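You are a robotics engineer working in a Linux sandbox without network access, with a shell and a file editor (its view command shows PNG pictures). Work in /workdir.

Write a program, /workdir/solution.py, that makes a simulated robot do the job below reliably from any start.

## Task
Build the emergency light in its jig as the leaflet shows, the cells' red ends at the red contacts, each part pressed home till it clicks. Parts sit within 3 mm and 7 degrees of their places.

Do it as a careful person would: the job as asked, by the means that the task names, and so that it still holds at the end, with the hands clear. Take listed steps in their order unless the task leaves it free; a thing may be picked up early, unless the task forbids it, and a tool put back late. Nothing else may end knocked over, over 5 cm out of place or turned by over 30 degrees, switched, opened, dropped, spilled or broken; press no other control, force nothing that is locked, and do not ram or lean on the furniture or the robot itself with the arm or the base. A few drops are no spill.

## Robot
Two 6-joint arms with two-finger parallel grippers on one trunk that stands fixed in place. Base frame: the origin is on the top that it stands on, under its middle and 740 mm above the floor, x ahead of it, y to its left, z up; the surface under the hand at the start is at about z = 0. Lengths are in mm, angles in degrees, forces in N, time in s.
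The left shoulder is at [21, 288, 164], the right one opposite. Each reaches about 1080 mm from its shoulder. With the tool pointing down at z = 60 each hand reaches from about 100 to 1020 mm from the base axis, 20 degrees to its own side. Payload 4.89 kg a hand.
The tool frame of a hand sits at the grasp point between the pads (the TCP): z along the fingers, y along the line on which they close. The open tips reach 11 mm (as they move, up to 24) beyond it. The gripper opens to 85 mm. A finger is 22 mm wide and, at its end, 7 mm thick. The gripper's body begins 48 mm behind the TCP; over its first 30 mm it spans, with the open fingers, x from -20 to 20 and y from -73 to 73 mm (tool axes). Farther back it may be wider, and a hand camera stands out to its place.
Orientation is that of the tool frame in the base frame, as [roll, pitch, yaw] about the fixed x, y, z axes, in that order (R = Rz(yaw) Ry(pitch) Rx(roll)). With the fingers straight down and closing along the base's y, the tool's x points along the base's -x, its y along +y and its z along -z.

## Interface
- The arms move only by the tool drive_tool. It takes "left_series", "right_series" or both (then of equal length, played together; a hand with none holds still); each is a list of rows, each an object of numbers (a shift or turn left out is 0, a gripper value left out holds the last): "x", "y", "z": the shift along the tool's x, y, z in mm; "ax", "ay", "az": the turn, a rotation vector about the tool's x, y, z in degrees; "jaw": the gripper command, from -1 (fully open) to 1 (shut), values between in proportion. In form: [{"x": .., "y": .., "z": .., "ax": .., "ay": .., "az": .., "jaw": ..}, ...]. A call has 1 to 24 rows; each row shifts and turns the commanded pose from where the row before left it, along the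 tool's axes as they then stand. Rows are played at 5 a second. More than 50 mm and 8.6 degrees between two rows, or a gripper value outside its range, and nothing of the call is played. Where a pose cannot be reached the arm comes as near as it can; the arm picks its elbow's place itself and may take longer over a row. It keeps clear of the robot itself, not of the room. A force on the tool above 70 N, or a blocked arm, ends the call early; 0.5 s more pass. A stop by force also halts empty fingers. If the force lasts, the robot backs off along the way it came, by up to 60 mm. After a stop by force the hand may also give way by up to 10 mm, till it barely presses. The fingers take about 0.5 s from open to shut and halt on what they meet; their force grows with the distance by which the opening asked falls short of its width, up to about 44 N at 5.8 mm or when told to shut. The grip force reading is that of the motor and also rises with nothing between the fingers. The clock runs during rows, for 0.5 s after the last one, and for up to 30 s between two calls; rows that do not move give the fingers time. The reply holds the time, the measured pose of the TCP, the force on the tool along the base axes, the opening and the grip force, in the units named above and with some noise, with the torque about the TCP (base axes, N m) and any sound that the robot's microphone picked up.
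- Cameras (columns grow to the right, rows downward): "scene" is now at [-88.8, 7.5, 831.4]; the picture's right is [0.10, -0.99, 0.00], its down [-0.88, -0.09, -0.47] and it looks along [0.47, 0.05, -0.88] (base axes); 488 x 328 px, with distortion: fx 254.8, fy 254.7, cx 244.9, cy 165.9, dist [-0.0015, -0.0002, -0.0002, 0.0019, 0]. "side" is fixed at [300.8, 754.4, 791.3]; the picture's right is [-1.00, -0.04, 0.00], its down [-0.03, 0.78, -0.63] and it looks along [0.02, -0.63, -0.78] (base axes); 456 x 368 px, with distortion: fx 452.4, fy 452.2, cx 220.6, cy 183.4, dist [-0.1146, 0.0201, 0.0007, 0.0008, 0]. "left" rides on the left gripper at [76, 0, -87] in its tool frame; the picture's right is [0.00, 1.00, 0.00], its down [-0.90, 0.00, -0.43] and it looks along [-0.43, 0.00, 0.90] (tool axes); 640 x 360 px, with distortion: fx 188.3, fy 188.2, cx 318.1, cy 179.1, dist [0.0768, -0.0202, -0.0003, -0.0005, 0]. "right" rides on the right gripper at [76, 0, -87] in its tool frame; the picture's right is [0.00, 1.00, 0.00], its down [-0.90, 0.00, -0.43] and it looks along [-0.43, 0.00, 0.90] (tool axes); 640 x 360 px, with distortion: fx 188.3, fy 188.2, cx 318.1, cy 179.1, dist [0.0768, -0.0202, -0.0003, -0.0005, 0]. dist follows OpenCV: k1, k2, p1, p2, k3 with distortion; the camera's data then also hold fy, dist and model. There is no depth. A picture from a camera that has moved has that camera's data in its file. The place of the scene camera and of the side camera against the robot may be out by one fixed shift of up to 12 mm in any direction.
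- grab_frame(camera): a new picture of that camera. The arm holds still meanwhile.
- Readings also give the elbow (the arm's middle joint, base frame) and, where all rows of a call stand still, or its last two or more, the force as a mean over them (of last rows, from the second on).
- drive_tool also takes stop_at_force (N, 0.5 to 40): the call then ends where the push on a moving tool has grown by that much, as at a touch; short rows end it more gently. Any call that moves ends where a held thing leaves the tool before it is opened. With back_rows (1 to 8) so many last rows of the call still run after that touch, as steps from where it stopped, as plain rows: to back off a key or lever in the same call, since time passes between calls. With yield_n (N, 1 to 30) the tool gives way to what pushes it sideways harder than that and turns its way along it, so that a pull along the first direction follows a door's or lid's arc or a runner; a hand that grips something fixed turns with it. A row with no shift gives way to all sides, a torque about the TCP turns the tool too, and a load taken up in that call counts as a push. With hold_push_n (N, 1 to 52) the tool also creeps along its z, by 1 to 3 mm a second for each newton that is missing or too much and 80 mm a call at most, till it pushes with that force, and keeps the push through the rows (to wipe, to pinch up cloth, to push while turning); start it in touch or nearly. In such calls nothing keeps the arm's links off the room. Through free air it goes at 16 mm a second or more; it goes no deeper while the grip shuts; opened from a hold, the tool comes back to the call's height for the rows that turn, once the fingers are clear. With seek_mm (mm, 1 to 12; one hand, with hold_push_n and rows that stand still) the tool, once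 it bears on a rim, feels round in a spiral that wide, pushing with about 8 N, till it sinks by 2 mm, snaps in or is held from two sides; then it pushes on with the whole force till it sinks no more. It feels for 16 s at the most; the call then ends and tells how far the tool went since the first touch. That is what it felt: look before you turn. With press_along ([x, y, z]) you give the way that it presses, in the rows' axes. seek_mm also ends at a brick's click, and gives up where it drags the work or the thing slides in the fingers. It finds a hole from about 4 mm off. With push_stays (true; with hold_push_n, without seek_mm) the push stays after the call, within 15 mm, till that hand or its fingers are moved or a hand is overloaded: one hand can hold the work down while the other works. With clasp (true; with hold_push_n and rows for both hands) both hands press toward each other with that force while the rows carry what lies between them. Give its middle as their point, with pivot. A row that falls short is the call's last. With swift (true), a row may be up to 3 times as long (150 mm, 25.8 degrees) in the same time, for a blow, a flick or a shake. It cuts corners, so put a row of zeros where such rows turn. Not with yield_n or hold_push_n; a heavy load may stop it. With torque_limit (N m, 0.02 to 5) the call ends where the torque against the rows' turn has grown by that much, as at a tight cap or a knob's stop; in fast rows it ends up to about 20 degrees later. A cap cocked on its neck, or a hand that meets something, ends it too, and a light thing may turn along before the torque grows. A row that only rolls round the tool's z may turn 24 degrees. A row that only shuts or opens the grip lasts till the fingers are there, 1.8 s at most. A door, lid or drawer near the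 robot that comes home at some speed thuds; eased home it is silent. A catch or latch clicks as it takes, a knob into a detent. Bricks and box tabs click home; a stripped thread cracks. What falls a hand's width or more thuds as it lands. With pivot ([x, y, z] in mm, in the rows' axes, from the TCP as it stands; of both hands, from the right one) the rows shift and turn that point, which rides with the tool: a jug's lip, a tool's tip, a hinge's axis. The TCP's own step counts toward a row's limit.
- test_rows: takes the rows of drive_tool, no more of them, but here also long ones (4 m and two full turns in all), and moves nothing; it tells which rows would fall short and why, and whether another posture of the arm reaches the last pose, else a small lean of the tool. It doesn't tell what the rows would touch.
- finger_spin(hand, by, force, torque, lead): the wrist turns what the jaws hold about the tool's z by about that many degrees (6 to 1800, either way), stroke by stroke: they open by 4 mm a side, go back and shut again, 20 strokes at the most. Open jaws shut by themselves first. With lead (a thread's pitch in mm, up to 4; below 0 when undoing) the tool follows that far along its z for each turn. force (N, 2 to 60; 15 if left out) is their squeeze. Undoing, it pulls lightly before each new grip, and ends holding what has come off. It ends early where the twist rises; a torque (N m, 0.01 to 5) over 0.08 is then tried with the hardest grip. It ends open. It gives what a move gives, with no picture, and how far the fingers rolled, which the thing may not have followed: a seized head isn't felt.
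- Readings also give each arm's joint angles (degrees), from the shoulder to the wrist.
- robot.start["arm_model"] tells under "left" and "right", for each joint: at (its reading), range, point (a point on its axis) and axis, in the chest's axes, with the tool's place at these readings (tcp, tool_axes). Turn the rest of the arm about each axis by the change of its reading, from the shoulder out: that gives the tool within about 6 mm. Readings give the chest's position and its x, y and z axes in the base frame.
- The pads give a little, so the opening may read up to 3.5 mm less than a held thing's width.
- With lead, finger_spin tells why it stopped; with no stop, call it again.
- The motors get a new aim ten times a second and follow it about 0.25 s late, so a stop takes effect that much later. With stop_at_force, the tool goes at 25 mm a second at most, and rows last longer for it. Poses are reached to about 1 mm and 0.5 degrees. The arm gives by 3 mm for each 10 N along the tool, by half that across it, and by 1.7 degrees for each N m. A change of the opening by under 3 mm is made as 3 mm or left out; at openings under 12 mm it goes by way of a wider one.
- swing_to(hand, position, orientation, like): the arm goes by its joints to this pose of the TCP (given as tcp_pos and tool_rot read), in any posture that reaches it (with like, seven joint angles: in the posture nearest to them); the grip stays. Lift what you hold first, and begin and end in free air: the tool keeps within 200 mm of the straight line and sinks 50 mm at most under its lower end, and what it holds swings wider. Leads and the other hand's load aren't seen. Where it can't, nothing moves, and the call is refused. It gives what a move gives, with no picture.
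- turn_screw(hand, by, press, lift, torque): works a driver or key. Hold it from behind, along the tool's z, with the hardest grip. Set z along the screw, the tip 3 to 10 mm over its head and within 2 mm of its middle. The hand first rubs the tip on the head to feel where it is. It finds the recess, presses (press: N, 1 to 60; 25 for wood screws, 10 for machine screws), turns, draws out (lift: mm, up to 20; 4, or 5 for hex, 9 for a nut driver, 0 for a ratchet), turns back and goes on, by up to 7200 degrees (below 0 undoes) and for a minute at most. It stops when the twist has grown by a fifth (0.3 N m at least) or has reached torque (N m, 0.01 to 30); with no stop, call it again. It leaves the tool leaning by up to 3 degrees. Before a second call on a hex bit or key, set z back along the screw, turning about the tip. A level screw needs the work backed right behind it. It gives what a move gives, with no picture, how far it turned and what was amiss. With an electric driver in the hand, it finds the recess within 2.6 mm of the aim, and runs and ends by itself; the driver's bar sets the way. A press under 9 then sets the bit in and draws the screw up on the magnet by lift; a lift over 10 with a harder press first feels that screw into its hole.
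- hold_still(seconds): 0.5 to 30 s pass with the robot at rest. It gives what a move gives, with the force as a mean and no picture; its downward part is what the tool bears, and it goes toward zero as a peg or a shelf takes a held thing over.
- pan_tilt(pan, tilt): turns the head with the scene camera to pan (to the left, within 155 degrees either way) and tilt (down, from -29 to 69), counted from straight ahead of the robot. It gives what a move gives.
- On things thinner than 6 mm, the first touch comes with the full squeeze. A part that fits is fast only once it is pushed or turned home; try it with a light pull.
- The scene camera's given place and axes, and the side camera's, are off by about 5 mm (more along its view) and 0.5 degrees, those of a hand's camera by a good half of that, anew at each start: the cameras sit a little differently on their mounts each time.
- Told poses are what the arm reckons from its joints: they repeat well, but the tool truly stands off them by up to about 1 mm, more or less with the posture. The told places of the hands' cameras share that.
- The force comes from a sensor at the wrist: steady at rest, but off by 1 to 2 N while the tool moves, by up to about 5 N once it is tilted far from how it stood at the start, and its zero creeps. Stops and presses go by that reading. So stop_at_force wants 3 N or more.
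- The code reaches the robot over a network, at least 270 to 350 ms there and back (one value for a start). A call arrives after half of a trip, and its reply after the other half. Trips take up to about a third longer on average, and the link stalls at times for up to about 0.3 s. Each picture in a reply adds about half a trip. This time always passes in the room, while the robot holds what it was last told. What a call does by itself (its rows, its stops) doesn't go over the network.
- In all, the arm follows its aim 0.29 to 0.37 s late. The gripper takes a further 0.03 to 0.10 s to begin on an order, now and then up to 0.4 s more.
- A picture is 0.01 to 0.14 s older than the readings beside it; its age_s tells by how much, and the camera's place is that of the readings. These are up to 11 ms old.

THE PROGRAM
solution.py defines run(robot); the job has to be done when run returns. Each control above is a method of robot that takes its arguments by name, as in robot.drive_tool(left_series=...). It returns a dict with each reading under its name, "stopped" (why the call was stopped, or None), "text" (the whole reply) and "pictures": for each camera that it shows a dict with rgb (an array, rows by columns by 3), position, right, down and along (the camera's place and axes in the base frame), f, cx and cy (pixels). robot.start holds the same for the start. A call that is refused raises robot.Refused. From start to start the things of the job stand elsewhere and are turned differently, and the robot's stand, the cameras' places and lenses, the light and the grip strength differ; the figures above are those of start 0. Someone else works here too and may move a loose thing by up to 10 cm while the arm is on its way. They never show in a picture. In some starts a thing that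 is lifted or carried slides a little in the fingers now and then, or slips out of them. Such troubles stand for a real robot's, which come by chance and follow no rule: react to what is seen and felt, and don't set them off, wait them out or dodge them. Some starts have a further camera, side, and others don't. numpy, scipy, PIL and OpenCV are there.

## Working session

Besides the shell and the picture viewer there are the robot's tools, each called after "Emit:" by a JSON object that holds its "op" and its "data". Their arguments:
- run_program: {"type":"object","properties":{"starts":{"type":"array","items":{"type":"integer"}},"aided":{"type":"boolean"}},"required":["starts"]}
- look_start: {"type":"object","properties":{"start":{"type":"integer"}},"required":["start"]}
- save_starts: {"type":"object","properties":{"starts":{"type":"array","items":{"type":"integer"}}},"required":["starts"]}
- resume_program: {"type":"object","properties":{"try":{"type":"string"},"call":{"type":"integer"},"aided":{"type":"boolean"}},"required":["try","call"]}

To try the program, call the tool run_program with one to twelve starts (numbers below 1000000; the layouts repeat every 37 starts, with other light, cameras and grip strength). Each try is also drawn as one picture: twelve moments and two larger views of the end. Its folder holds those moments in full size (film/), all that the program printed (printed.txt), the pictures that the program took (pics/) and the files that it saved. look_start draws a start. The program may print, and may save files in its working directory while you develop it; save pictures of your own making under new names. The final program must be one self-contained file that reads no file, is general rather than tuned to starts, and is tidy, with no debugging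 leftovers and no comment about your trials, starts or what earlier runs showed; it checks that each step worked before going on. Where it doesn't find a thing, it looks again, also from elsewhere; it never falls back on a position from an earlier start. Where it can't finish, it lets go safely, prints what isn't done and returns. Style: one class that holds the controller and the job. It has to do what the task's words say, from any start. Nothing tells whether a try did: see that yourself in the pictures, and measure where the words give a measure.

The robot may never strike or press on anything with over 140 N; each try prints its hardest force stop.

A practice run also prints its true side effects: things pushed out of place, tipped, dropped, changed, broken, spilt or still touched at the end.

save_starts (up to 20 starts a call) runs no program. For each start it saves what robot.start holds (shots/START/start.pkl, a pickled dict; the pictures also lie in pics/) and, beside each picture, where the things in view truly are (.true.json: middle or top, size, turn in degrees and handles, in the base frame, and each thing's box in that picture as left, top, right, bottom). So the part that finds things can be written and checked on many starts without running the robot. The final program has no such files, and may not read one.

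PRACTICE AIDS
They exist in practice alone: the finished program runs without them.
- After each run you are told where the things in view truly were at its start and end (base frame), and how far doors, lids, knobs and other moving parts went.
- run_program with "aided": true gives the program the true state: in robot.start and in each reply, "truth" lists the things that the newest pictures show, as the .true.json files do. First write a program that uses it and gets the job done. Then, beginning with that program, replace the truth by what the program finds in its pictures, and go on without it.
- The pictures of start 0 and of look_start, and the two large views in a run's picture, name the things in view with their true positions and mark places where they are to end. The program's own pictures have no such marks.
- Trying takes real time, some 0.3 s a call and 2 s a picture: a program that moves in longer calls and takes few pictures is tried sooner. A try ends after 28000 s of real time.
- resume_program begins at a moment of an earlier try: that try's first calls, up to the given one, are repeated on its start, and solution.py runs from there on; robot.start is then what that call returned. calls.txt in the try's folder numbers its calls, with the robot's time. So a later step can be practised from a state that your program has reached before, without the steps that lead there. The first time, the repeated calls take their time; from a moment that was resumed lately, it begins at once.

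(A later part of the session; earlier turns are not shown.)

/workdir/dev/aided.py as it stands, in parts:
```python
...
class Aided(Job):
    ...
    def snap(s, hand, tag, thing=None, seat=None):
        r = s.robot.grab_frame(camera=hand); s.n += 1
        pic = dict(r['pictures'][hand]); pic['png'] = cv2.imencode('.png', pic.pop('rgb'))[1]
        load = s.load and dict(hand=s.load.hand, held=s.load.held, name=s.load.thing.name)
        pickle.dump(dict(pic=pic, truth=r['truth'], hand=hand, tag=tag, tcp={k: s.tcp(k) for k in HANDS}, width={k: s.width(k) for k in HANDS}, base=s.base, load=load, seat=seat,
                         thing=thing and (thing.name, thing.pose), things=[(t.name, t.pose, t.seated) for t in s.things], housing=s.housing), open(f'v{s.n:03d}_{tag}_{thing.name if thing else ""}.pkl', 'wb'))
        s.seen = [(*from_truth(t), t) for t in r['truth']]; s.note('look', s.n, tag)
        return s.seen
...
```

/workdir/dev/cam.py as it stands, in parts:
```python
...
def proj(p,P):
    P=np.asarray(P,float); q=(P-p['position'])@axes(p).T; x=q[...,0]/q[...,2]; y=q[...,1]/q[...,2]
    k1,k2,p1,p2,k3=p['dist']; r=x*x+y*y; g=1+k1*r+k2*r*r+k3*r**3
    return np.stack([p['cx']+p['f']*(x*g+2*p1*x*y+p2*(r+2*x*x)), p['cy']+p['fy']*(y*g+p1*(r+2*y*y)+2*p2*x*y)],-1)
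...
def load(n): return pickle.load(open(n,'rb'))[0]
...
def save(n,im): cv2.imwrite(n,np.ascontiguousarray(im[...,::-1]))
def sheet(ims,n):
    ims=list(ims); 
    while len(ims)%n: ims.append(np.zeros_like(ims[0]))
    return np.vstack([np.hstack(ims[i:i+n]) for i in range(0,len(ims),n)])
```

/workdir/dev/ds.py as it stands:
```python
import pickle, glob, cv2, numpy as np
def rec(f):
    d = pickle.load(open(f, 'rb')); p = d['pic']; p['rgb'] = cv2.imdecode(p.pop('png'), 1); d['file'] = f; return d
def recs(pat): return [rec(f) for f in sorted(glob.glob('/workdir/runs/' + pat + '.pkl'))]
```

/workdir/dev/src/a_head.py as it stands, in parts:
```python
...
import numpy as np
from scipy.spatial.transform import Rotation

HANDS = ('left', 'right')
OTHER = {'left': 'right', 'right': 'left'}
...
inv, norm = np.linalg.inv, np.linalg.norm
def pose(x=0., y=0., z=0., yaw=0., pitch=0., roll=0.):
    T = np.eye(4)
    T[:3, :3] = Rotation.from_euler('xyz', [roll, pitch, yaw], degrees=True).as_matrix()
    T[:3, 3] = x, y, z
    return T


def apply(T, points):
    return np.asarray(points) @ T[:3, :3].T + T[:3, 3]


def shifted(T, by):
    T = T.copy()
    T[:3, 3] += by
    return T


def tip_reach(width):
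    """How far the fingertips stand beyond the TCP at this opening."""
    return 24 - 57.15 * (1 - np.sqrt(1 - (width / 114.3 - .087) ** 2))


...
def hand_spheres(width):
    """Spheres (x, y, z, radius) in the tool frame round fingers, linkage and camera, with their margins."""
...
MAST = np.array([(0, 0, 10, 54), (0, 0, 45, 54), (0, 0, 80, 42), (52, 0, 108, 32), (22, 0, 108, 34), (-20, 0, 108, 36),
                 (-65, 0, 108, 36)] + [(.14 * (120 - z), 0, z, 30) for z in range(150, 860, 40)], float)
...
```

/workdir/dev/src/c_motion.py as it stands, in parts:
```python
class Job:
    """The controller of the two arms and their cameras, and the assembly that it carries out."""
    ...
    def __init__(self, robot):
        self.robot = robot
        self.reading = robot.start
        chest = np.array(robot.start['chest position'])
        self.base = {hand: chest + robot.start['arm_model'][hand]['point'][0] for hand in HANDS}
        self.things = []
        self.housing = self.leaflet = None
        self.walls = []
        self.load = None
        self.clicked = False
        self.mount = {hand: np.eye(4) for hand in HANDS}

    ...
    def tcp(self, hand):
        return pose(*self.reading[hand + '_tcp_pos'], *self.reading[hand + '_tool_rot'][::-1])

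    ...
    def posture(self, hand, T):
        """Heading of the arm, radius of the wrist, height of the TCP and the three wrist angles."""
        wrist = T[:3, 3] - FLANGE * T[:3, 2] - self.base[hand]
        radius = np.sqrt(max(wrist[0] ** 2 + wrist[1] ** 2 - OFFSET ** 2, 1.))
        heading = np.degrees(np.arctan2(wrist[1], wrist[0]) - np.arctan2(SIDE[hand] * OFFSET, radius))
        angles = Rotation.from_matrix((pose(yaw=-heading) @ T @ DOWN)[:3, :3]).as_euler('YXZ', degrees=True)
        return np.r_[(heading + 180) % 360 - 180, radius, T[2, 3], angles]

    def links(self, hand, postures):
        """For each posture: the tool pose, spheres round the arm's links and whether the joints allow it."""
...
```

View /workdir/pics/a.png

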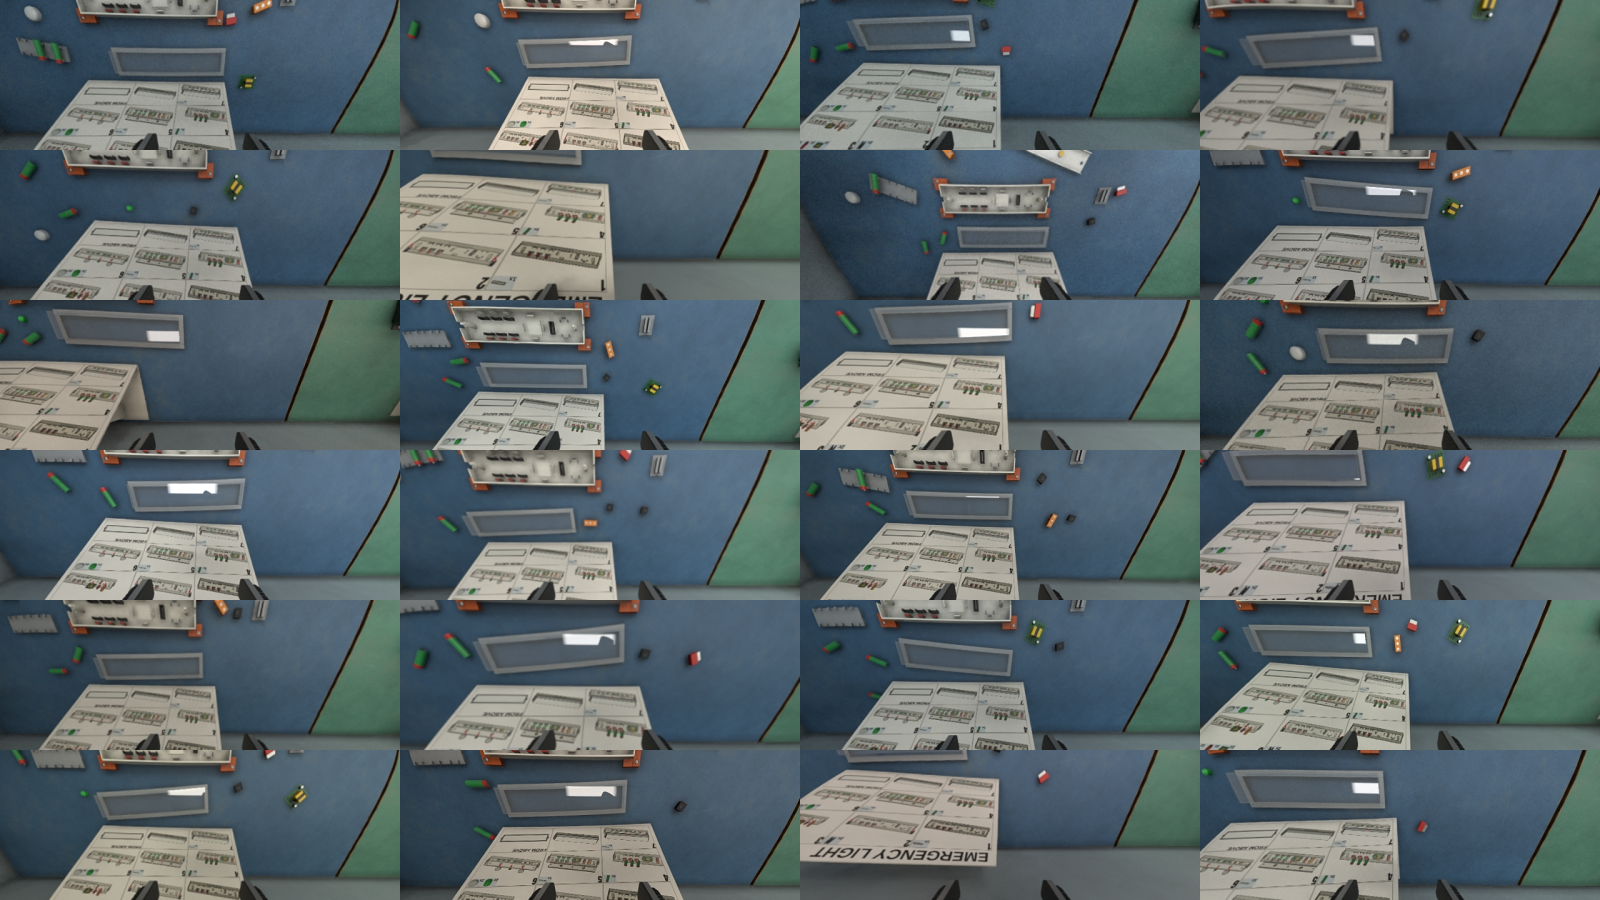

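```bash
cd /workdir/dev; cat > src/b_models.py <<'E'
# Colours are told apart in pictures that are balanced so that the mat has the colour MAT everywhere.
MAT = np.array([.56, .79, 1.], np.float32)
RED, ORANGE, YELLOW, GREEN, WHITE, GREY, BLACK = range(7)


def block(colour, middle, size):
    return colour, np.array(list(itertools.product((-.5, .5), repeat=3))) * size + middle


def drum(colour, middle, rings, axis=2):
    """A solid of revolution about an axis, from (radius, place along the axis) of each of its rings."""
    angles = np.radians(np.arange(0, 360, 18))
    points = [(r * np.cos(a), r * np.sin(a), h) for r, h in rings for a in angles]
    return colour, np.roll(points, axis + 1, axis=1) + middle


def model(solids, spacing=1.5):
    """A thing made of coloured convex solids: their face planes and points spaced along their edges."""
    planes, starts, samples = [], [], []
    for index, (colour, corners) in enumerate(solids):
        hull = ConvexHull(corners)
        faces, face_of = np.unique(hull.equations.round(5) + 0., axis=0, return_inverse=True)
        starts.append(len(planes))
        planes += list(faces)
        for i, neighbours in enumerate(hull.neighbors):
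            for j in neighbours[face_of[neighbours] > face_of[i]]:
                a, b = corners[np.intersect1d(hull.simplices[i], hull.simplices[j])]
                count = max(1, round(norm(b - a) / spacing))
                samples += [np.r_[a + (b - a) * (k + .5) / count, (b - a) / count, index, starts[-1] + face_of[[i, j]]] for k in range(count)]
    samples = np.array(samples)
    return Record(solids=solids, planes=np.array(planes), starts=starts, colours=np.array([colour for colour, _ in solids]),
                  middles=np.array([corners.mean(0) for _, corners in solids]), points=samples[:, :3], steps=samples[:, 3:6],
                  solid=samples[:, 6].astype(int), faces=samples[:, 7:].astype(int))


E
sed -i 's/^from scipy.spatial.transform import Rotation/from scipy.spatial import ConvexHull\nfrom scipy.spatial.transform import Rotation/' src/a_head.py
cat > src/d_vision.py <<'E'
    # ---- Pictures ----

    def look(self, hand):
        return self.view(hand, self.robot.grab_frame(camera=hand)['pictures'][hand])

    def view(self, hand, picture):
        """A hand camera's picture, freed of distortion and colour cast, with the robot's own parts marked in it."""
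        K = np.array([[picture['f'], 0, picture['cx']], [0, picture['f'], picture['cy']], [0, 0, 1]])
        lens = K + np.diag([0, picture['fy'] - picture['f'], 0])
        height, width = picture['rgb'].shape[:2]
        grid = cv2.initUndistortRectifyMap(lens, np.array(picture['dist']), None, K, (width, height), cv2.CV_32FC1)
        rgb = cv2.remap(picture['rgb'].astype(np.float32), *grid, cv2.INTER_CUBIC, borderMode=cv2.BORDER_REPLICATE)
        told = np.eye(4)
        told[:3, :3] = Rotation.from_matrix(np.transpose([picture[axis] for axis in ('right', 'down', 'along')])).as_matrix()
        told[:3, 3] = picture['position']
        view = Record(hand=hand, pose=told @ self.mount[hand], f=picture['f'], centre=K[:2, 2], light=rgb.mean(2),
                      tool=self.tcp(hand), width=self.width(hand))
        rays = np.dstack([*np.meshgrid(np.arange(1.5, width, 4) - K[0, 2], np.arange(1.5, height, 4) - K[1, 2]),
                          np.full((height // 4, width // 4), view.f)]) @ view.pose[:3, :3].T
        rays /= norm(rays, axis=2, keepdims=True)
        view.depth = cv2.resize(self.robot_depth(view, rays), (width, height), interpolation=cv2.INTER_NEAREST)
        for corners in gripper_solids(view.width):
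            self.blank(view, apply(view.tool, corners))
        view.rgb = self.balanced(view, rgb, rays)
        r, g, b = cv2.split(cv2.GaussianBlur(view.rgb, (0, 0), .5))
        low, high = np.minimum(np.minimum(r, g), b), np.maximum(np.maximum(r, g), b)
        view.tones = np.stack([r - np.maximum(g, b), r - b, np.minimum(r, g) - b, g - np.maximum(r, b), low, 2 * r - b, -high])
        return view

    def robot_depth(self, view, rays):
        """How far each ray runs before it meets an arm or the mast."""
        arms = [self.links(hand, self.posture(hand, self.tcp(hand)))[1][0] for hand in (view.hand, OTHER[view.hand])]
        other = hand_spheres(self.width(OTHER[view.hand]))
        spheres = np.vstack([arms[0][:28], arms[1], MAST, np.c_[apply(self.tcp(OTHER[view.hand]), other[:, :3]), other[:, 3]]])
        to = (spheres[:, :3] - view.pose[:3, 3]).astype(np.float32)
        along = rays.astype(np.float32) @ to.T
        inside = along ** 2 - (to ** 2).sum(1) + (spheres[:, 3].astype(np.float32) + 4) ** 2
        return np.where((inside > 0) & (along > 0), along - np.sqrt(abs(inside)), 1e4).min(2).astype(np.float32)

    def balanced(self, view, rgb, rays):
        """Takes the camera's colour cast and the shadows out of a picture by what it shows of the mat."""
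        small = cv2.resize(rgb, rays.shape[1::-1], interpolation=cv2.INTER_AREA) + 1
        reach = view.pose[2, 3] / np.maximum(-rays[..., 2], 1e-3)
        mat = self.on_mat(view.pose[:3, 3] + rays * reach[..., None]) & (view.depth[2::4, 2::4] > reach)
        if view.hand not in self.cast:
            blue = small[mat & (small[..., 2] > 1.25 * small[..., 0])]
            self.cast[view.hand] = np.median(blue / blue[:, 2:], axis=0) / MAT
        small /= self.cast[view.hand]
        mat &= abs(small / small[..., 2:] - MAT).max(2) < .1
        usual = np.median(small[mat, 2]) if mat.sum() > 50 else np.median(small)
        weight = mat * np.float32(1)
        level = (cv2.GaussianBlur(small[..., 2] * weight, (0, 0), 5) + .01 * usual) / (cv2.GaussianBlur(weight, (0, 0), 5) + .01)
        return (rgb / self.cast[view.hand] / cv2.resize(level, rgb.shape[1::-1])[..., None]).astype(np.float32)

    def on_mat(self, points):
        """Which points lie over the mat; before the jig is found, over the part of it straight ahead."""
        if self.housing is None:
            return (abs(points[..., 0] - 380) < 280) & (abs(points[..., 1]) < 510)
        offset = points - self.housing[:3, 3]
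        return (abs(offset[..., 0] + 20) < 385) & (abs(offset[..., 1] - 10) < 595)

    @staticmethod
    def project(view, points):
        q = (points - view.pose[:3, 3]) @ view.pose[:3, :3]
        return view.centre + view.f * q[..., :2] / np.maximum(q[..., 2:], 1.), q[..., 2]

    def blank(self, view, corners):
        """Marks the part of a picture that a convex solid takes up."""
        points = np.vstack([corners[:, None] + (corners[None] - corners[:, None]) * t for t in (0, .1, .2, .35, .5)]).reshape(-1, 3)
        pixels, depth = self.project(view, points)
        if (depth > 10).sum() > 2:
            cv2.fillConvexPoly(view.depth, cv2.convexHull(pixels[depth > 10].round().astype(np.int32)), 0.)

    def in_sight(self, view, points, border=3):
        pixels, depth = self.project(view, points)
        inside = (depth > 20) & (pixels > border).all(-1) & (pixels < np.array(view.depth.shape[::-1]) - 1 - border).all(-1)
        at = np.where(inside[..., None], pixels, 0).round().astype(int)
        return inside & (view.depth[at[..., 1], at[..., 0]] > norm(points - view.pose[:3, 3], axis=-1))

    # ---- Fitting models to pictures ----

    def contour(self, view, shape, T):
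        """Where the solids of a model at pose T should show their outlines: points, outward normals, colours, lengths."""
        eye = apply(inv(T), view.pose[:3, 3])
        height = shape.planes[:, :3] @ eye + shape.planes[:, 3]
        rim = np.flatnonzero((height[shape.faces[:, 0]] > 0) != (height[shape.faces[:, 1]] > 0))
        rim = rim[self.in_sight(view, apply(T, shape.points[rim]))]
        points, solid = shape.points[rim], shape.solid[rim]
        normals = np.cross(shape.steps[rim], points - eye)
        lengths = norm(normals, axis=1) / norm(points - eye, axis=1) ** 2 * view.f
        normals *= (np.sign(((points - shape.middles[solid]) * normals).sum(1)) / (norm(normals, axis=1) + 1e-9))[:, None]
        slope = (points + .6 * normals - eye) @ shape.planes[:, :3].T
        cross = -height / np.where(abs(slope) < 1e-9, 1e-9, slope)
        enter = np.maximum.reduceat(np.where(slope < 0, cross, -np.inf), shape.starts, axis=1)
        leave = np.minimum.reduceat(np.where(slope >= 0, cross, np.inf), shape.starts, axis=1)
        enter = np.where((enter < leave) & (leave > 0), enter, np.inf)
        first, colours = enter.min(1, initial=np.inf), shape.colours[solid]
        shown = np.isinf(first) | ((first > 1 - 1.5 / norm(points - eye, axis=1)) & (shape.colours[enter.argmin(1)] != colours))
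        return apply(T, points[shown]), normals[shown] @ T[:3, :3].T, colours[shown], lengths[shown]

    def edges(self, view, points, normals, colours, reach):
        """For outline points: how many pixels farther out the picture has that edge, and how strongly."""
        pixels, depth = self.project(view, points)
        outward = normals @ view.pose[:3, :2]
        scale = norm(outward, axis=1)
        steps = np.arange(-np.ceil(reach) - 1.5, np.ceil(reach) + 1.6, .5)
        at = pixels[:, None] + (outward / scale[:, None])[:, None] * steps[:, None]
        rows = np.clip(at[..., 1], 0, view.depth.shape[0] - 1) + view.depth.shape[0] * colours[:, None]
        tone = cv2.remap(view.tones.reshape(-1, view.depth.shape[1]), at[..., 0].astype(np.float32), rows.astype(np.float32),
                         cv2.INTER_LINEAR, borderMode=cv2.BORDER_REPLICATE)
        drop = (tone[:, :-4] + tone[:, 1:-3] - tone[:, 3:-1] - tone[:, 4:]) / 2
        steps = steps[2:-2]
        peaks = np.where((drop[:, 1:-1] >= drop[:, :-2]) & (drop[:, 1:-1] > drop[:, 2:]), drop[:, 1:-1], 0)
        best = 1 + (np.sqrt(np.maximum(peaks, 0)) / (1 + (steps[1:-1] / reach) ** 2)).argmax(1)
        a, b, c = (drop[np.arange(len(drop)), best + i] for i in (-1, 0, 1))
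        offset = steps[best] + np.clip(.25 * (c - a) / np.maximum(2 * b - a - c, 1e-6), -.25, .25)
        strength = np.clip(peaks[np.arange(len(drop)), best - 1] / CONTRAST[colours], 0, 1)
        return offset, strength, normals * (view.f / depth / scale)[:, None]

    def fit(self, views, shape, T, spread, reach=(5, 4, 3, 2, 1.5, 1.5), frame=None):
        """Moves a model from pose T till its outlines lie on the edges in the pictures.

        `spread` tells how far it may be expected to be off, in shifts along and turns about the axes of `frame`.
        The result has the pose, the share of the outline that was found and its length in pixels.
        """
        frame = pose(*T[:3, 3]) if frame is None else frame
        spread, total = np.r_[spread[:3], np.radians(spread[3:])], np.zeros(6)
        for width in reach:
            rows, offsets, weights, expected = [], [], [], 1e-6
            for view in views:
                points, normals, colours, lengths = self.contour(view, shape, T)
                if len(points):
                    offset, strength, gain = self.edges(view, points, normals, colours, width)
                    rows.append(np.c_[gain @ frame[:3, :3], np.cross(points - frame[:3, 3], gain) @ frame[:3, :3]] * spread)
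                    offsets.append(offset)
                    weights.append(strength * lengths)
                    expected += lengths.sum()
            if not rows:
                return Record(pose=T, support=0., length=0.)
            J, offsets, weights, change = np.vstack(rows), np.concatenate(offsets), np.concatenate(weights), np.zeros(6)
            for tolerance in (width, width / 2, width / 3):
                w = weights / (1 + ((offsets - J @ change) / tolerance) ** 2) ** 2
                change = np.linalg.solve(J.T @ (J * w[:, None]) + np.eye(6), J.T @ (w * offsets) - total)
            total += change
            step = pose(*(change * spread)[:3])
            step[:3, :3] = Rotation.from_rotvec((change * spread)[3:]).as_matrix()
            T = frame @ step @ inv(frame) @ T
        found = weights @ np.exp(-(offsets - J @ change) ** 2 / 1.2)
        return Record(pose=T, support=found / expected, length=found)

    def calibrate(self, view):
        """Finds how a camera truly sits on its hand from the light strips along the two finger pads."""
        tip, half = tip_reach(view.width), view.width / 2
        strips = model([block(0, (10.95, side * (half + 3.8), tip - 19), (.1, 5.15, 37)) for side in (-1, 1)], 1.)
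        lower = strips.points[:, 2] < tip - 13
        for name in ('points', 'steps', 'solid', 'faces'):
            setattr(strips, name, getattr(strips, name)[lower])
        shades = np.log(cv2.GaussianBlur(view.light, (0, 0), .6) + 12)
        plain = Record(**{**vars(view), 'tones': shades[None] * CONTRAST[0] / .15, 'depth': np.full_like(view.depth, 1e4)})
        fits = [self.fit([plain], strips, shifted(view.tool, view.pose[:3, :3] @ offset), (8, 8, 8, .05, .05, .1), frame=view.pose)
                for offset in itertools.product((-4, 0, 4), (-4, 0, 4), (-4, 4))]
        best = max(fits, key=lambda fit: fit.support)
        self.mount[view.hand] = self.mount[view.hand] @ inv(view.pose) @ view.tool @ inv(best.pose) @ view.pose
        return best.support

E
cat >> src/b_models.py <<'E'
CONTRAST = np.array([.2, .3, .25, .15, .2, .15, .1])


def gripper_solids(width):
    """Convex solids in the tool frame that hold what the hand's own camera sees of the gripper."""
    tip, half = tip_reach(width), width / 2
    finger = [(x, half + y, tip - z) for x in (-12, 12) for y, z in ((-1, 1), (8, 1), (15, 9), (19, 40), (-1, 40))]
    linkage = [(x, y, z) for x in (-20, 20) for y, z in ((half, tip - 38), (half + 36, tip - 38), (80, -62), (0, -62))]
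    palm = [(x, y, z) for x in (-38, 38) for y in (-50, 50) for z in (-50, -65)]
    return [np.array(corners) * (1, side, 1) for corners in (finger, linkage) for side in (-1, 1)] + [np.array(palm, float)]


E
sed -i "s/^        self.mount = {hand: np.eye(4) for hand in HANDS}/&\n        self.cast = {}/" src/c_motion.py
cat > vis.py <<'E'
import pickle, glob, sys, time
exec(''.join(open(f'/workdir/dev/src/{n}.py').read() + '\n' for n in ['a_head', 'b_models', 'b_kinds', 'c_motion', 'd_vision', 'e_plan']))
import cam
from ds import rec, recs
exec(open('/workdir/dev/aided.py').read().split('class Aided')[0])
def set_state(j, d):
    j.reading = {}
    for h in HANDS:
        T = d['tcp'][h]; j.reading[h + '_tcp_pos'] = T[:3, 3]; j.reading[h + '_tool_rot'] = list(Rotation.from_matrix(T[:3, :3]).as_euler('xyz', degrees=True)); j.reading[h + '_gripper_width'] = d['width'][h]
    j.base = d['base']
def new_job(): return Job(Record(start=pickle.load(open('/workdir/shots/0/start.pkl', 'rb'))))
def mkview(j, d): set_state(j, d); return j.view(d['hand'], d['pic'])
def job_for(run):
    j = new_job()
    for d in recs(run + '/v00[12]*'): j.calibrate(mkview(j, d))
    j.housing = recs(run + '/v003*')[0]['housing']; return j
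def euler(T): return np.round(np.r_[T[:3, 3], Rotation.from_matrix(T[:3, :3]).as_euler('xyz', degrees=True)[::-1]], 2)
def show(v, g=110): return np.clip(v.rgb * g, 0, 255).astype(np.uint8)
def overlay(j, v, shape, T, half=(33, 33), k=6, at=None, g=110):
    c = j.project(v, T[:3, 3] if at is None else at)[0]; M = np.array([[k, 0, -k * (c[0] - half[0])], [0, k, -k * (c[1] - half[1])]], float)
    im = cv2.warpAffine(show(v, g), M, (2 * half[0] * k, 2 * half[1] * k), flags=cv2.INTER_CUBIC)
    if shape is not None:
        P = j.contour(v, shape, T)[0]
        for u in j.project(v, P)[0] @ M[:, :2].T + M[:, 2]: cv2.circle(im, tuple(np.int32(u * 16)), 14, (255, 0, 255), -1, cv2.LINE_AA, 4)
    return im
def ortho(j, v, T, half, res=.15, z=0, g=110):
    a, b = np.arange(half[0], -half[0], -res), np.arange(half[1], -half[1], -res); U, V = np.meshgrid(a, b, indexing='ij')
    m = j.project(v, apply(T, np.dstack([U, V, 0 * U + z])))[0].astype(np.float32); im = cv2.remap(show(v, g), m[..., 0], m[..., 1], cv2.INTER_CUBIC)
    for x in range(-160, 161, 5):
        r = int(round((half[0] - x) / res)); c = int(round((half[1] - x) / res)); L = 10 if x % 10 == 0 else 5
        if 0 <= r < len(a): im[r, :L] = im[r, -L:] = (255, 255, 0) if x else (255, 0, 0)
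        if 0 <= c < len(b): im[:L, c] = im[-L:, c] = (255, 255, 0) if x else (255, 0, 0)
    return im
E
cat > /tmp/c2.py <<'E'
from vis import *
X=[]
for s in range(37):
    st=pickle.load(open(f'../shots/{s}/start.pkl','rb')); j=Job(Record(start=st))
    for h in HANDS:
        t=time.time(); v=j.view(h,st['pictures'][h]); t1=time.time(); sup=j.calibrate(v); X.append(np.r_[euler(j.mount[h]),sup,t1-t,time.time()-t1])
X=np.array(X); print(np.round(X.mean(0),2),np.round(X.std(0),2),np.round(X.min(0),2),np.round(X.max(0),2),sep='\n'); print(X[:14,:7].round(2))
ims=[]
for run in ('018_start0','018_start6','018_start25'):
    j=new_job()
    for d in recs(run+'/v00*'):
        j.mount={h:np.eye(4) for h in HANDS}; sup=j.calibrate(mkview(j,d)); print(run,d['hand'],d['width'][d['hand']],euler(j.mount[d['hand']]),round(sup,2))
        if run=='018_start25' and d['file'][-16:-12] and len(ims)<9: v=mkview(j,d); im=show(v); im[v.depth<1e3,0]+=70; ims.append(cv2.resize(im,(512,288)))
cam.save('/workdir/pics/a.png',cam.sheet(ims,3))
E
export OMP_NUM_THREADS=1; python3 - < /tmp/c2.py
```

```text
[ 0.6   0.11 -0.36 -0.    0.    0.    0.93  0.03  0.06]
[2.11 1.93 3.37 0.03 0.   0.   0.06 0.01 0.  ]
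[-4.14 -3.46 -7.98 -0.05 -0.01  0.    0.77  0.02  0.06]
[5.53 4.51 6.45 0.06 0.01 0.   0.99 0.06 0.07]
[[-1.39 -1.05  3.08 -0.01 -0.   -0.    0.97]
 [ 0.87 -3.11  4.26  0.03  0.   -0.    0.89]
 [-1.61  2.52 -1.96 -0.   -0.    0.    0.85]
 [ 3.97 -0.89 -2.27  0.04  0.01  0.    0.96]
 [ 4.7   0.7  -2.22  0.01  0.   -0.    0.96]
 [-0.54 -0.61 -2.13  0.05  0.01  0.    0.94]
 [-4.05  1.29  5.18 -0.03 -0.    0.    0.87]
 [ 3.53 -1.23  3.8  -0.02 -0.    0.    0.95]
 [ 2.5  -1.12  0.69  0.    0.    0.    0.83]
 [ 4.13 -0.9   2.3  -0.03 -0.   -0.    0.97]
 [ 0.14 -1.56  0.18 -0.02 -0.    0.    0.93]
 [-1.13 -0.37  3.71 -0.02 -0.    0.    0.95]
 [-1.25  3.77 -5.15  0.04  0.    0.    0.93]
 [ 0.67 -2.18 -0.5   0.05  0.    0.    0.97]]
018_start0 left 85.1 [-1.51 -1.23  2.94 -0.02 -0.   -0.  ] 0.96
018_start0 right 85.1 [ 0.99 -3.17  3.86  0.04  0.01  0.  ] 0.91
018_start0 left 85.1 [-1.78 -1.18  3.43 -0.01 -0.   -0.  ] 0.96
018_start0 left 0.0 [-1.53 -3.92 -4.34 -0.   -0.   -0.  ] 0.8
018_start0 left 40.0 [-1.45 -1.45  4.22 -0.   -0.   -0.  ] 0.96
018_start0 left 84.8 [-1.33 -0.65  3.19 -0.01 -0.   -0.  ] 0.96
018_start0 right 85.1 [ 0.77 -2.99  4.44  0.02  0.   -0.  ] 0.9
018_start0 right 0.0 [ 0.97 -5.58 -0.81  0.01  0.   -0.  ] 0.79
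018_start0 right 40.0 [ 0.69 -2.77  5.52  0.    0.    0.  ] 0.93
018_start6 left 85.2 [-1.27  3.61 -5.3   0.04  0.   -0.  ] 0.93
018_start6 right 85.2 [ 0.8  -2.46 -0.86  0.05  0.01 -0.  ] 0.97
018_start6 left 85.2 [-1.88  3.96 -5.42  0.04  0.    0.  ] 0.91
018_start6 left 0.0 [ -1.47   1.39 -11.4    0.     0.     0.  ] 0.84
018_start6 left 40.0 [-1.48  3.64 -3.91 -0.01 -0.   -0.  ] 0.93
018_start6 left 84.9 [-1.23  4.13 -5.29  0.04  0.    0.  ] 0.92
018_start6 right 85.2 [ 0.5  -1.99 -0.62  0.06  0.01 -0.  ] 0.96
018_start6 right 0.0 [ 0.98 -5.73 -8.54  0.    0.    0.  ] 0.82
018_start6 right 40.0 [ 0.73 -2.28  0.49  0.    0.   -0.  ] 0.98
018_start25 left 85.1 [ 2.83  1.89 -0.74 -0.04 -0.    0.  ] 0.95
018_start25 right 85.1 [ 5.23 -1.28 -1.23 -0.05 -0.   -0.  ] 0.97
018_start25 left 85.1 [ 2.77  1.63 -1.05 -0.04 -0.    0.  ] 0.96
018_start25 left 0.0 [ 2.57 -1.17 -9.1  -0.   -0.    0.  ] 0.85
018_start25 left 40.0 [ 2.52  2.19 -0.2  -0.01 -0.    0.  ] 0.98
018_start25 left 85.1 [ 2.75  2.23 -0.17 -0.03 -0.    0.  ] 0.95
018_start25 right 85.1 [ 5.62 -1.32 -1.1  -0.05 -0.   -0.  ] 0.97
018_start25 right 0.0 [ 5.93 -4.11 -9.5   0.    0.   -0.  ] 0.84
018_start25 right 40.0 [ 5.16 -1.08  0.16 -0.    0.   -0.  ] 0.97
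```

View /workdir/pics/a.png

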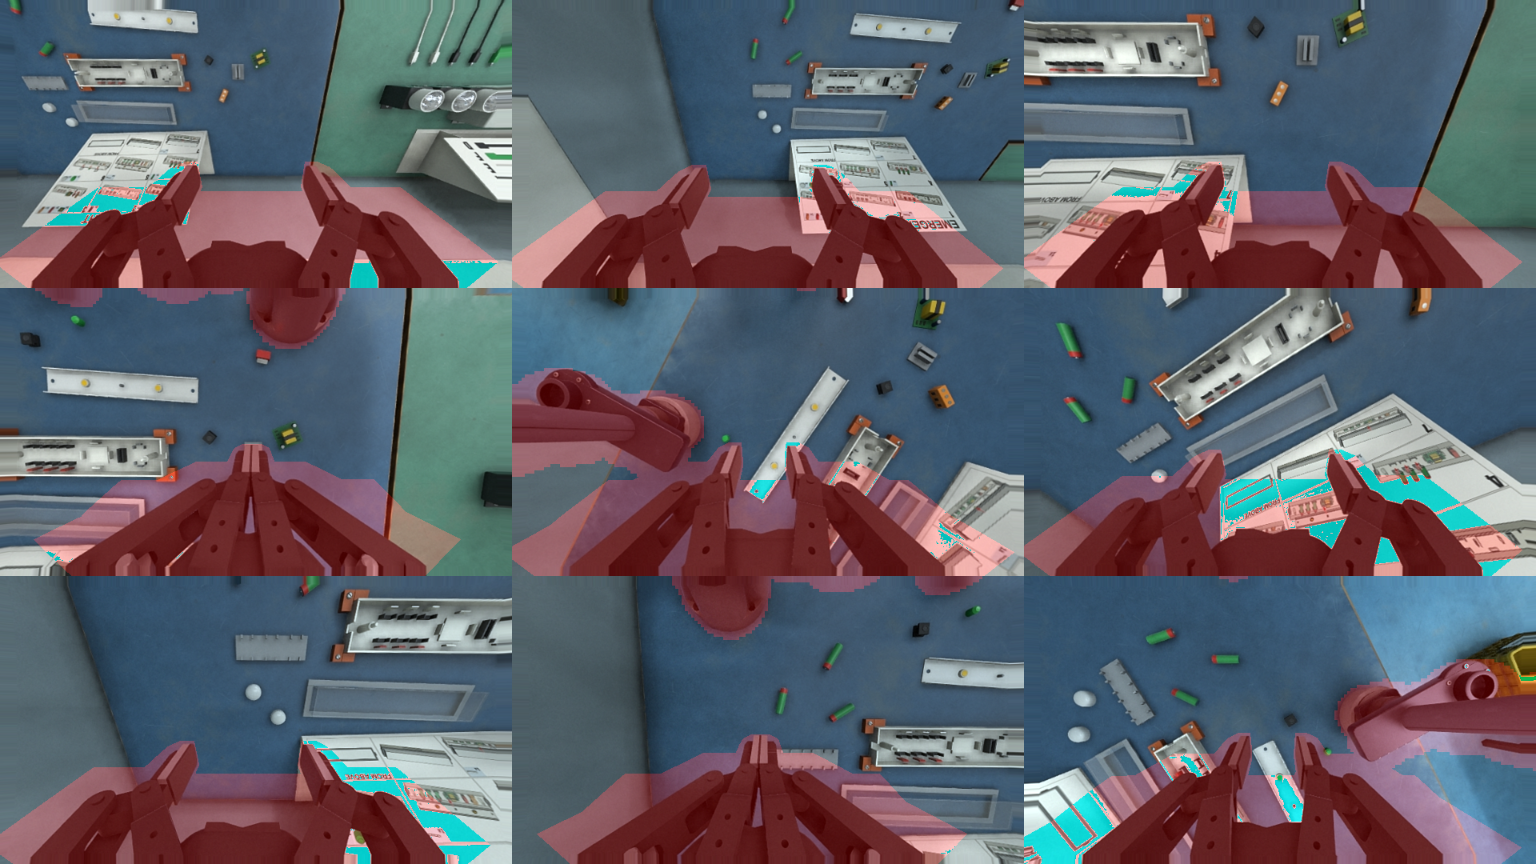

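```bash
cd /workdir/dev; python3 - <<'E'
p='src/b_models.py'; s=open(p).read()
s=s.replace("""    linkage = [(x, y, z) for x in (-20, 20) for y, z in ((half, tip - 38), (half + 36, tip - 38), (80, -62), (0, -62))]
    palm = [(x, y, z) for x in (-38, 38) for y in (-50, 50) for z in (-50, -65)]
""","""    linkage = [(x * k, y, z) for k in (-1, 1) for x, y, z in ((14, half, tip - 38), (14, half + 33, tip - 40), (21, 72, -62), (21, 3, -55))]
    palm = [(x, y, z) for x in (-21, 21) for y in (-40, 40) for z in (-48, -70)]
""")
open(p,'w').write(s)
p='src/d_vision.py'; s=open(p).read()
s=s.replace("""        for corners in gripper_solids""","""        view.depth[(abs(grid[0] - width / 2) > width / 2 - 1) | (abs(grid[1] - height / 2) > height / 2 - 1)] = 0
        for corners in gripper_solids""")
open(p,'w').write(s)
E
cat > /tmp/c3.py <<'E'
from vis import *
j=job_for('018_start0'); ims=[]
for f,z in (('*inspect_board',5.5),('*inspect_board',19),('*inspect_terminal',18),('*inspect_fuse',12),('*inspect_cell',13),('*inspect_cap',7),('*inspect_dome',2),('*inspect_grommet',12)):
    d=recs('018_start0/'+f)[0]; v=mkview(j,d); name,P=d['thing']
    T=min((T for n,T in map(from_truth,d['truth']) if n==name),key=lambda T:norm(T[:3,3]-P[:3,3])); yaw=np.degrees(np.arctan2(T[1,0],T[0,0])); F=pose(*T[:2,3],0,yaw)
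    print(name,euler(T),'eye',apply(inv(F),v.pose[:3,3]).round())
    ims.append(ortho(j,v,F,(32,32),.16,z))
cam.save('/workdir/pics/a.png',cam.sheet(ims,4))
E
export OMP_NUM_THREADS=1; python3 - < /tmp/c3.py
```

```text
board [547.  290.    9.5  -2.    0.    0. ] eye [-26.  -2. 176.]
board [547.  290.    9.5  -2.    0.    0. ] eye [-26.  -2. 176.]
terminal [368. 287.   9. -72.   0.   0.] eye [  6.  15. 174.]
fuse [389. 218.   6.  98.   0.  90.] eye [  2.  25. 168.]
cell [ 472. -248.   13.  -10.   -8.    0.] eye [-25.  -3. 180.]
cap [176.  -90.    6.5 143.    0.    0. ] eye [ -4. -14. 169.]
dome [ 383. -272.    7.  -43.    0.    0.] eye [-19. -17. 168.]
grommet [162. 176.   6. -59.   0.  90.] eye [ 15.   7. 169.]
```

View /workdir/pics/a.png

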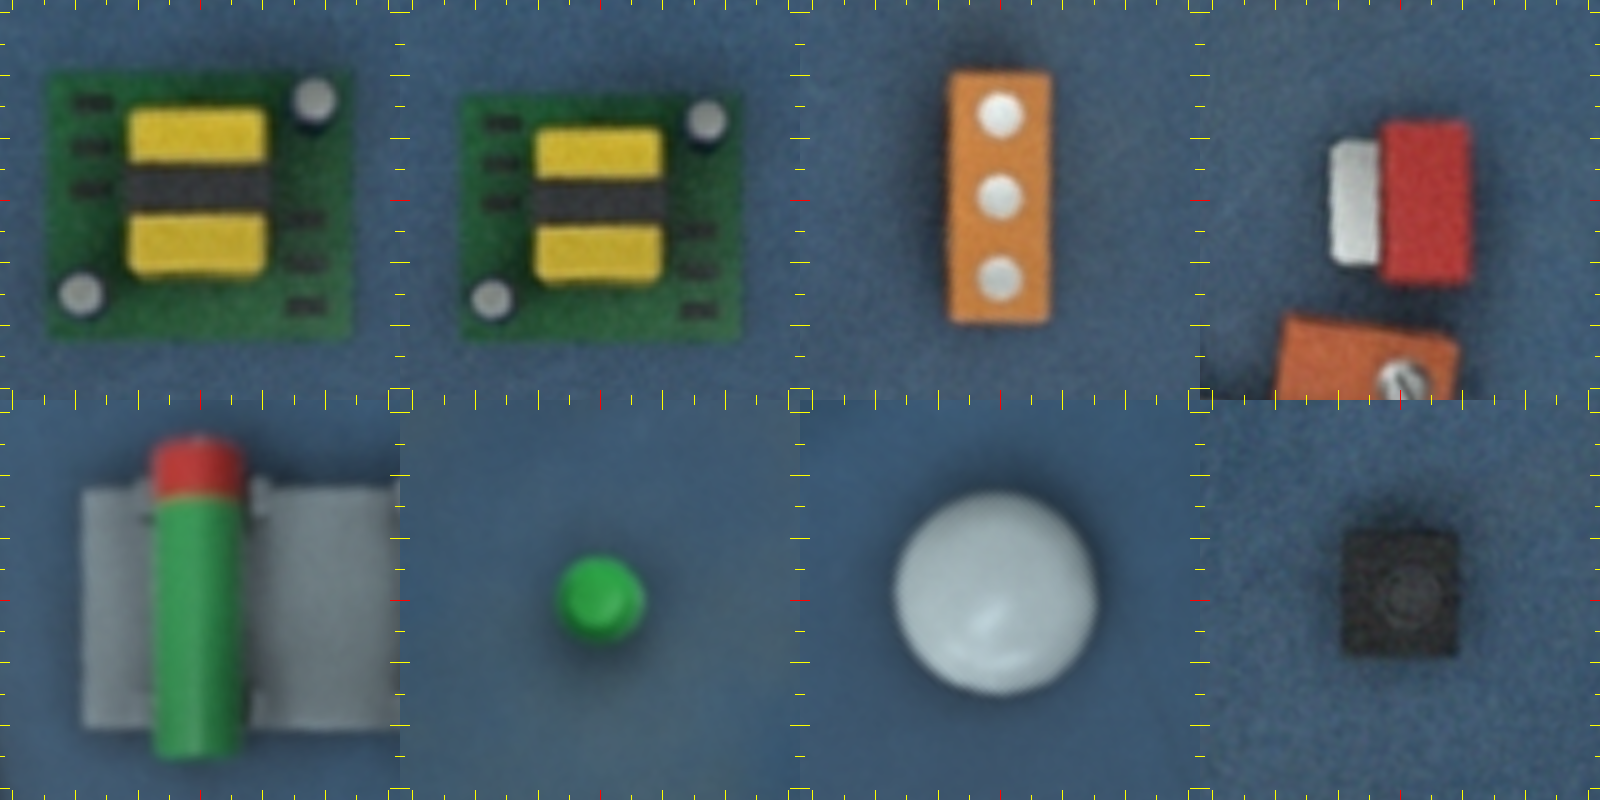

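```bash
cd /workdir/dev; cat > /tmp/c3.py <<'E'
from vis import *
j=job_for('018_start0'); ims=[]
for f,z,name in (('*inspect_strip',2,'strip'),('*inspect_cover',0,'cover'),('*standoff_cover',0,'cover'),('v010*',24,'housing'),('v011*',24,'housing')):
    d=recs('018_start0/'+f)[0]; v=mkview(j,d)
    T=d['housing'] if name=='housing' else [T for n,T in map(from_truth,d['truth']) if n==name][0]; yaw=np.degrees(np.arctan2(T[1,0],T[0,0])); F=pose(*T[:2,3],0,yaw)
    print(name,euler(T),'eye',apply(inv(F),v.pose[:3,3]).round())
    ims.append(ortho(j,v,F,(42,170),.22,z,95)[:,:1545][(50 if name=='strip' else 0):(-50 if name=='strip' else None)])
cam.save('/workdir/pics/a.png',np.vstack([ims[0],ims[1],ims[3],ims[4]]))
ims=[]
for run in ('018_start0','018_start25'):
  j=job_for(run)
  for name in ('dome','cap'):
    c=[]
    for d in recs(run+'/v0[0-2]*'):
        for n,T in map(from_truth,d['truth']):
            if n==name:
                e=d['pic']['position']-T[:3,3]; q=cam.proj(d['pic'],T[:3,3]); el=np.degrees(np.arcsin(e[2]/norm(e)))
                if 20<q[0]<620 and 10<q[1]<200 and -e@d['pic']['along']>.5*norm(e): c.append((el+norm(e)/10,el,d,T))
    for _,el,d,T in sorted(c,key=lambda c:c[0])[:2]:
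        v=mkview(j,d); e=v.pose[:3,3]-T[:3,3]; F=pose(*T[:3,3],np.degrees(np.arctan2(-e[1],-e[0])),-(90-el)); print(name,round(el),round(norm(e))); ims.append(ortho(j,v,F,(20,20),.2,0,100))
cam.save('/workdir/pics/b.png',cam.sheet(ims,8))
E
export OMP_NUM_THREADS=1; python3 - < /tmp/c3.py
```

```text
strip [248.    4.    4.5  -3.    0.    0. ] eye [-18. -36. 261.]
cover [469. -45.  17.   0.   0.   0.] eye [-35. -18. 287.]
cover [469. -45.  17.   0.   0.   0.] eye [ -2. -76. 156.]
housing [350.  20.   0.   0.   0.   0.] eye [ -27. -105.  218.]
housing [350.  20.   0.   0.   0.   0.] eye [-28. 104. 219.]
dome 48 288
dome 33 528
cap 40 336
cap 47 398
dome 41 333
dome 41 330
cap 36 259
cap 23 392
```

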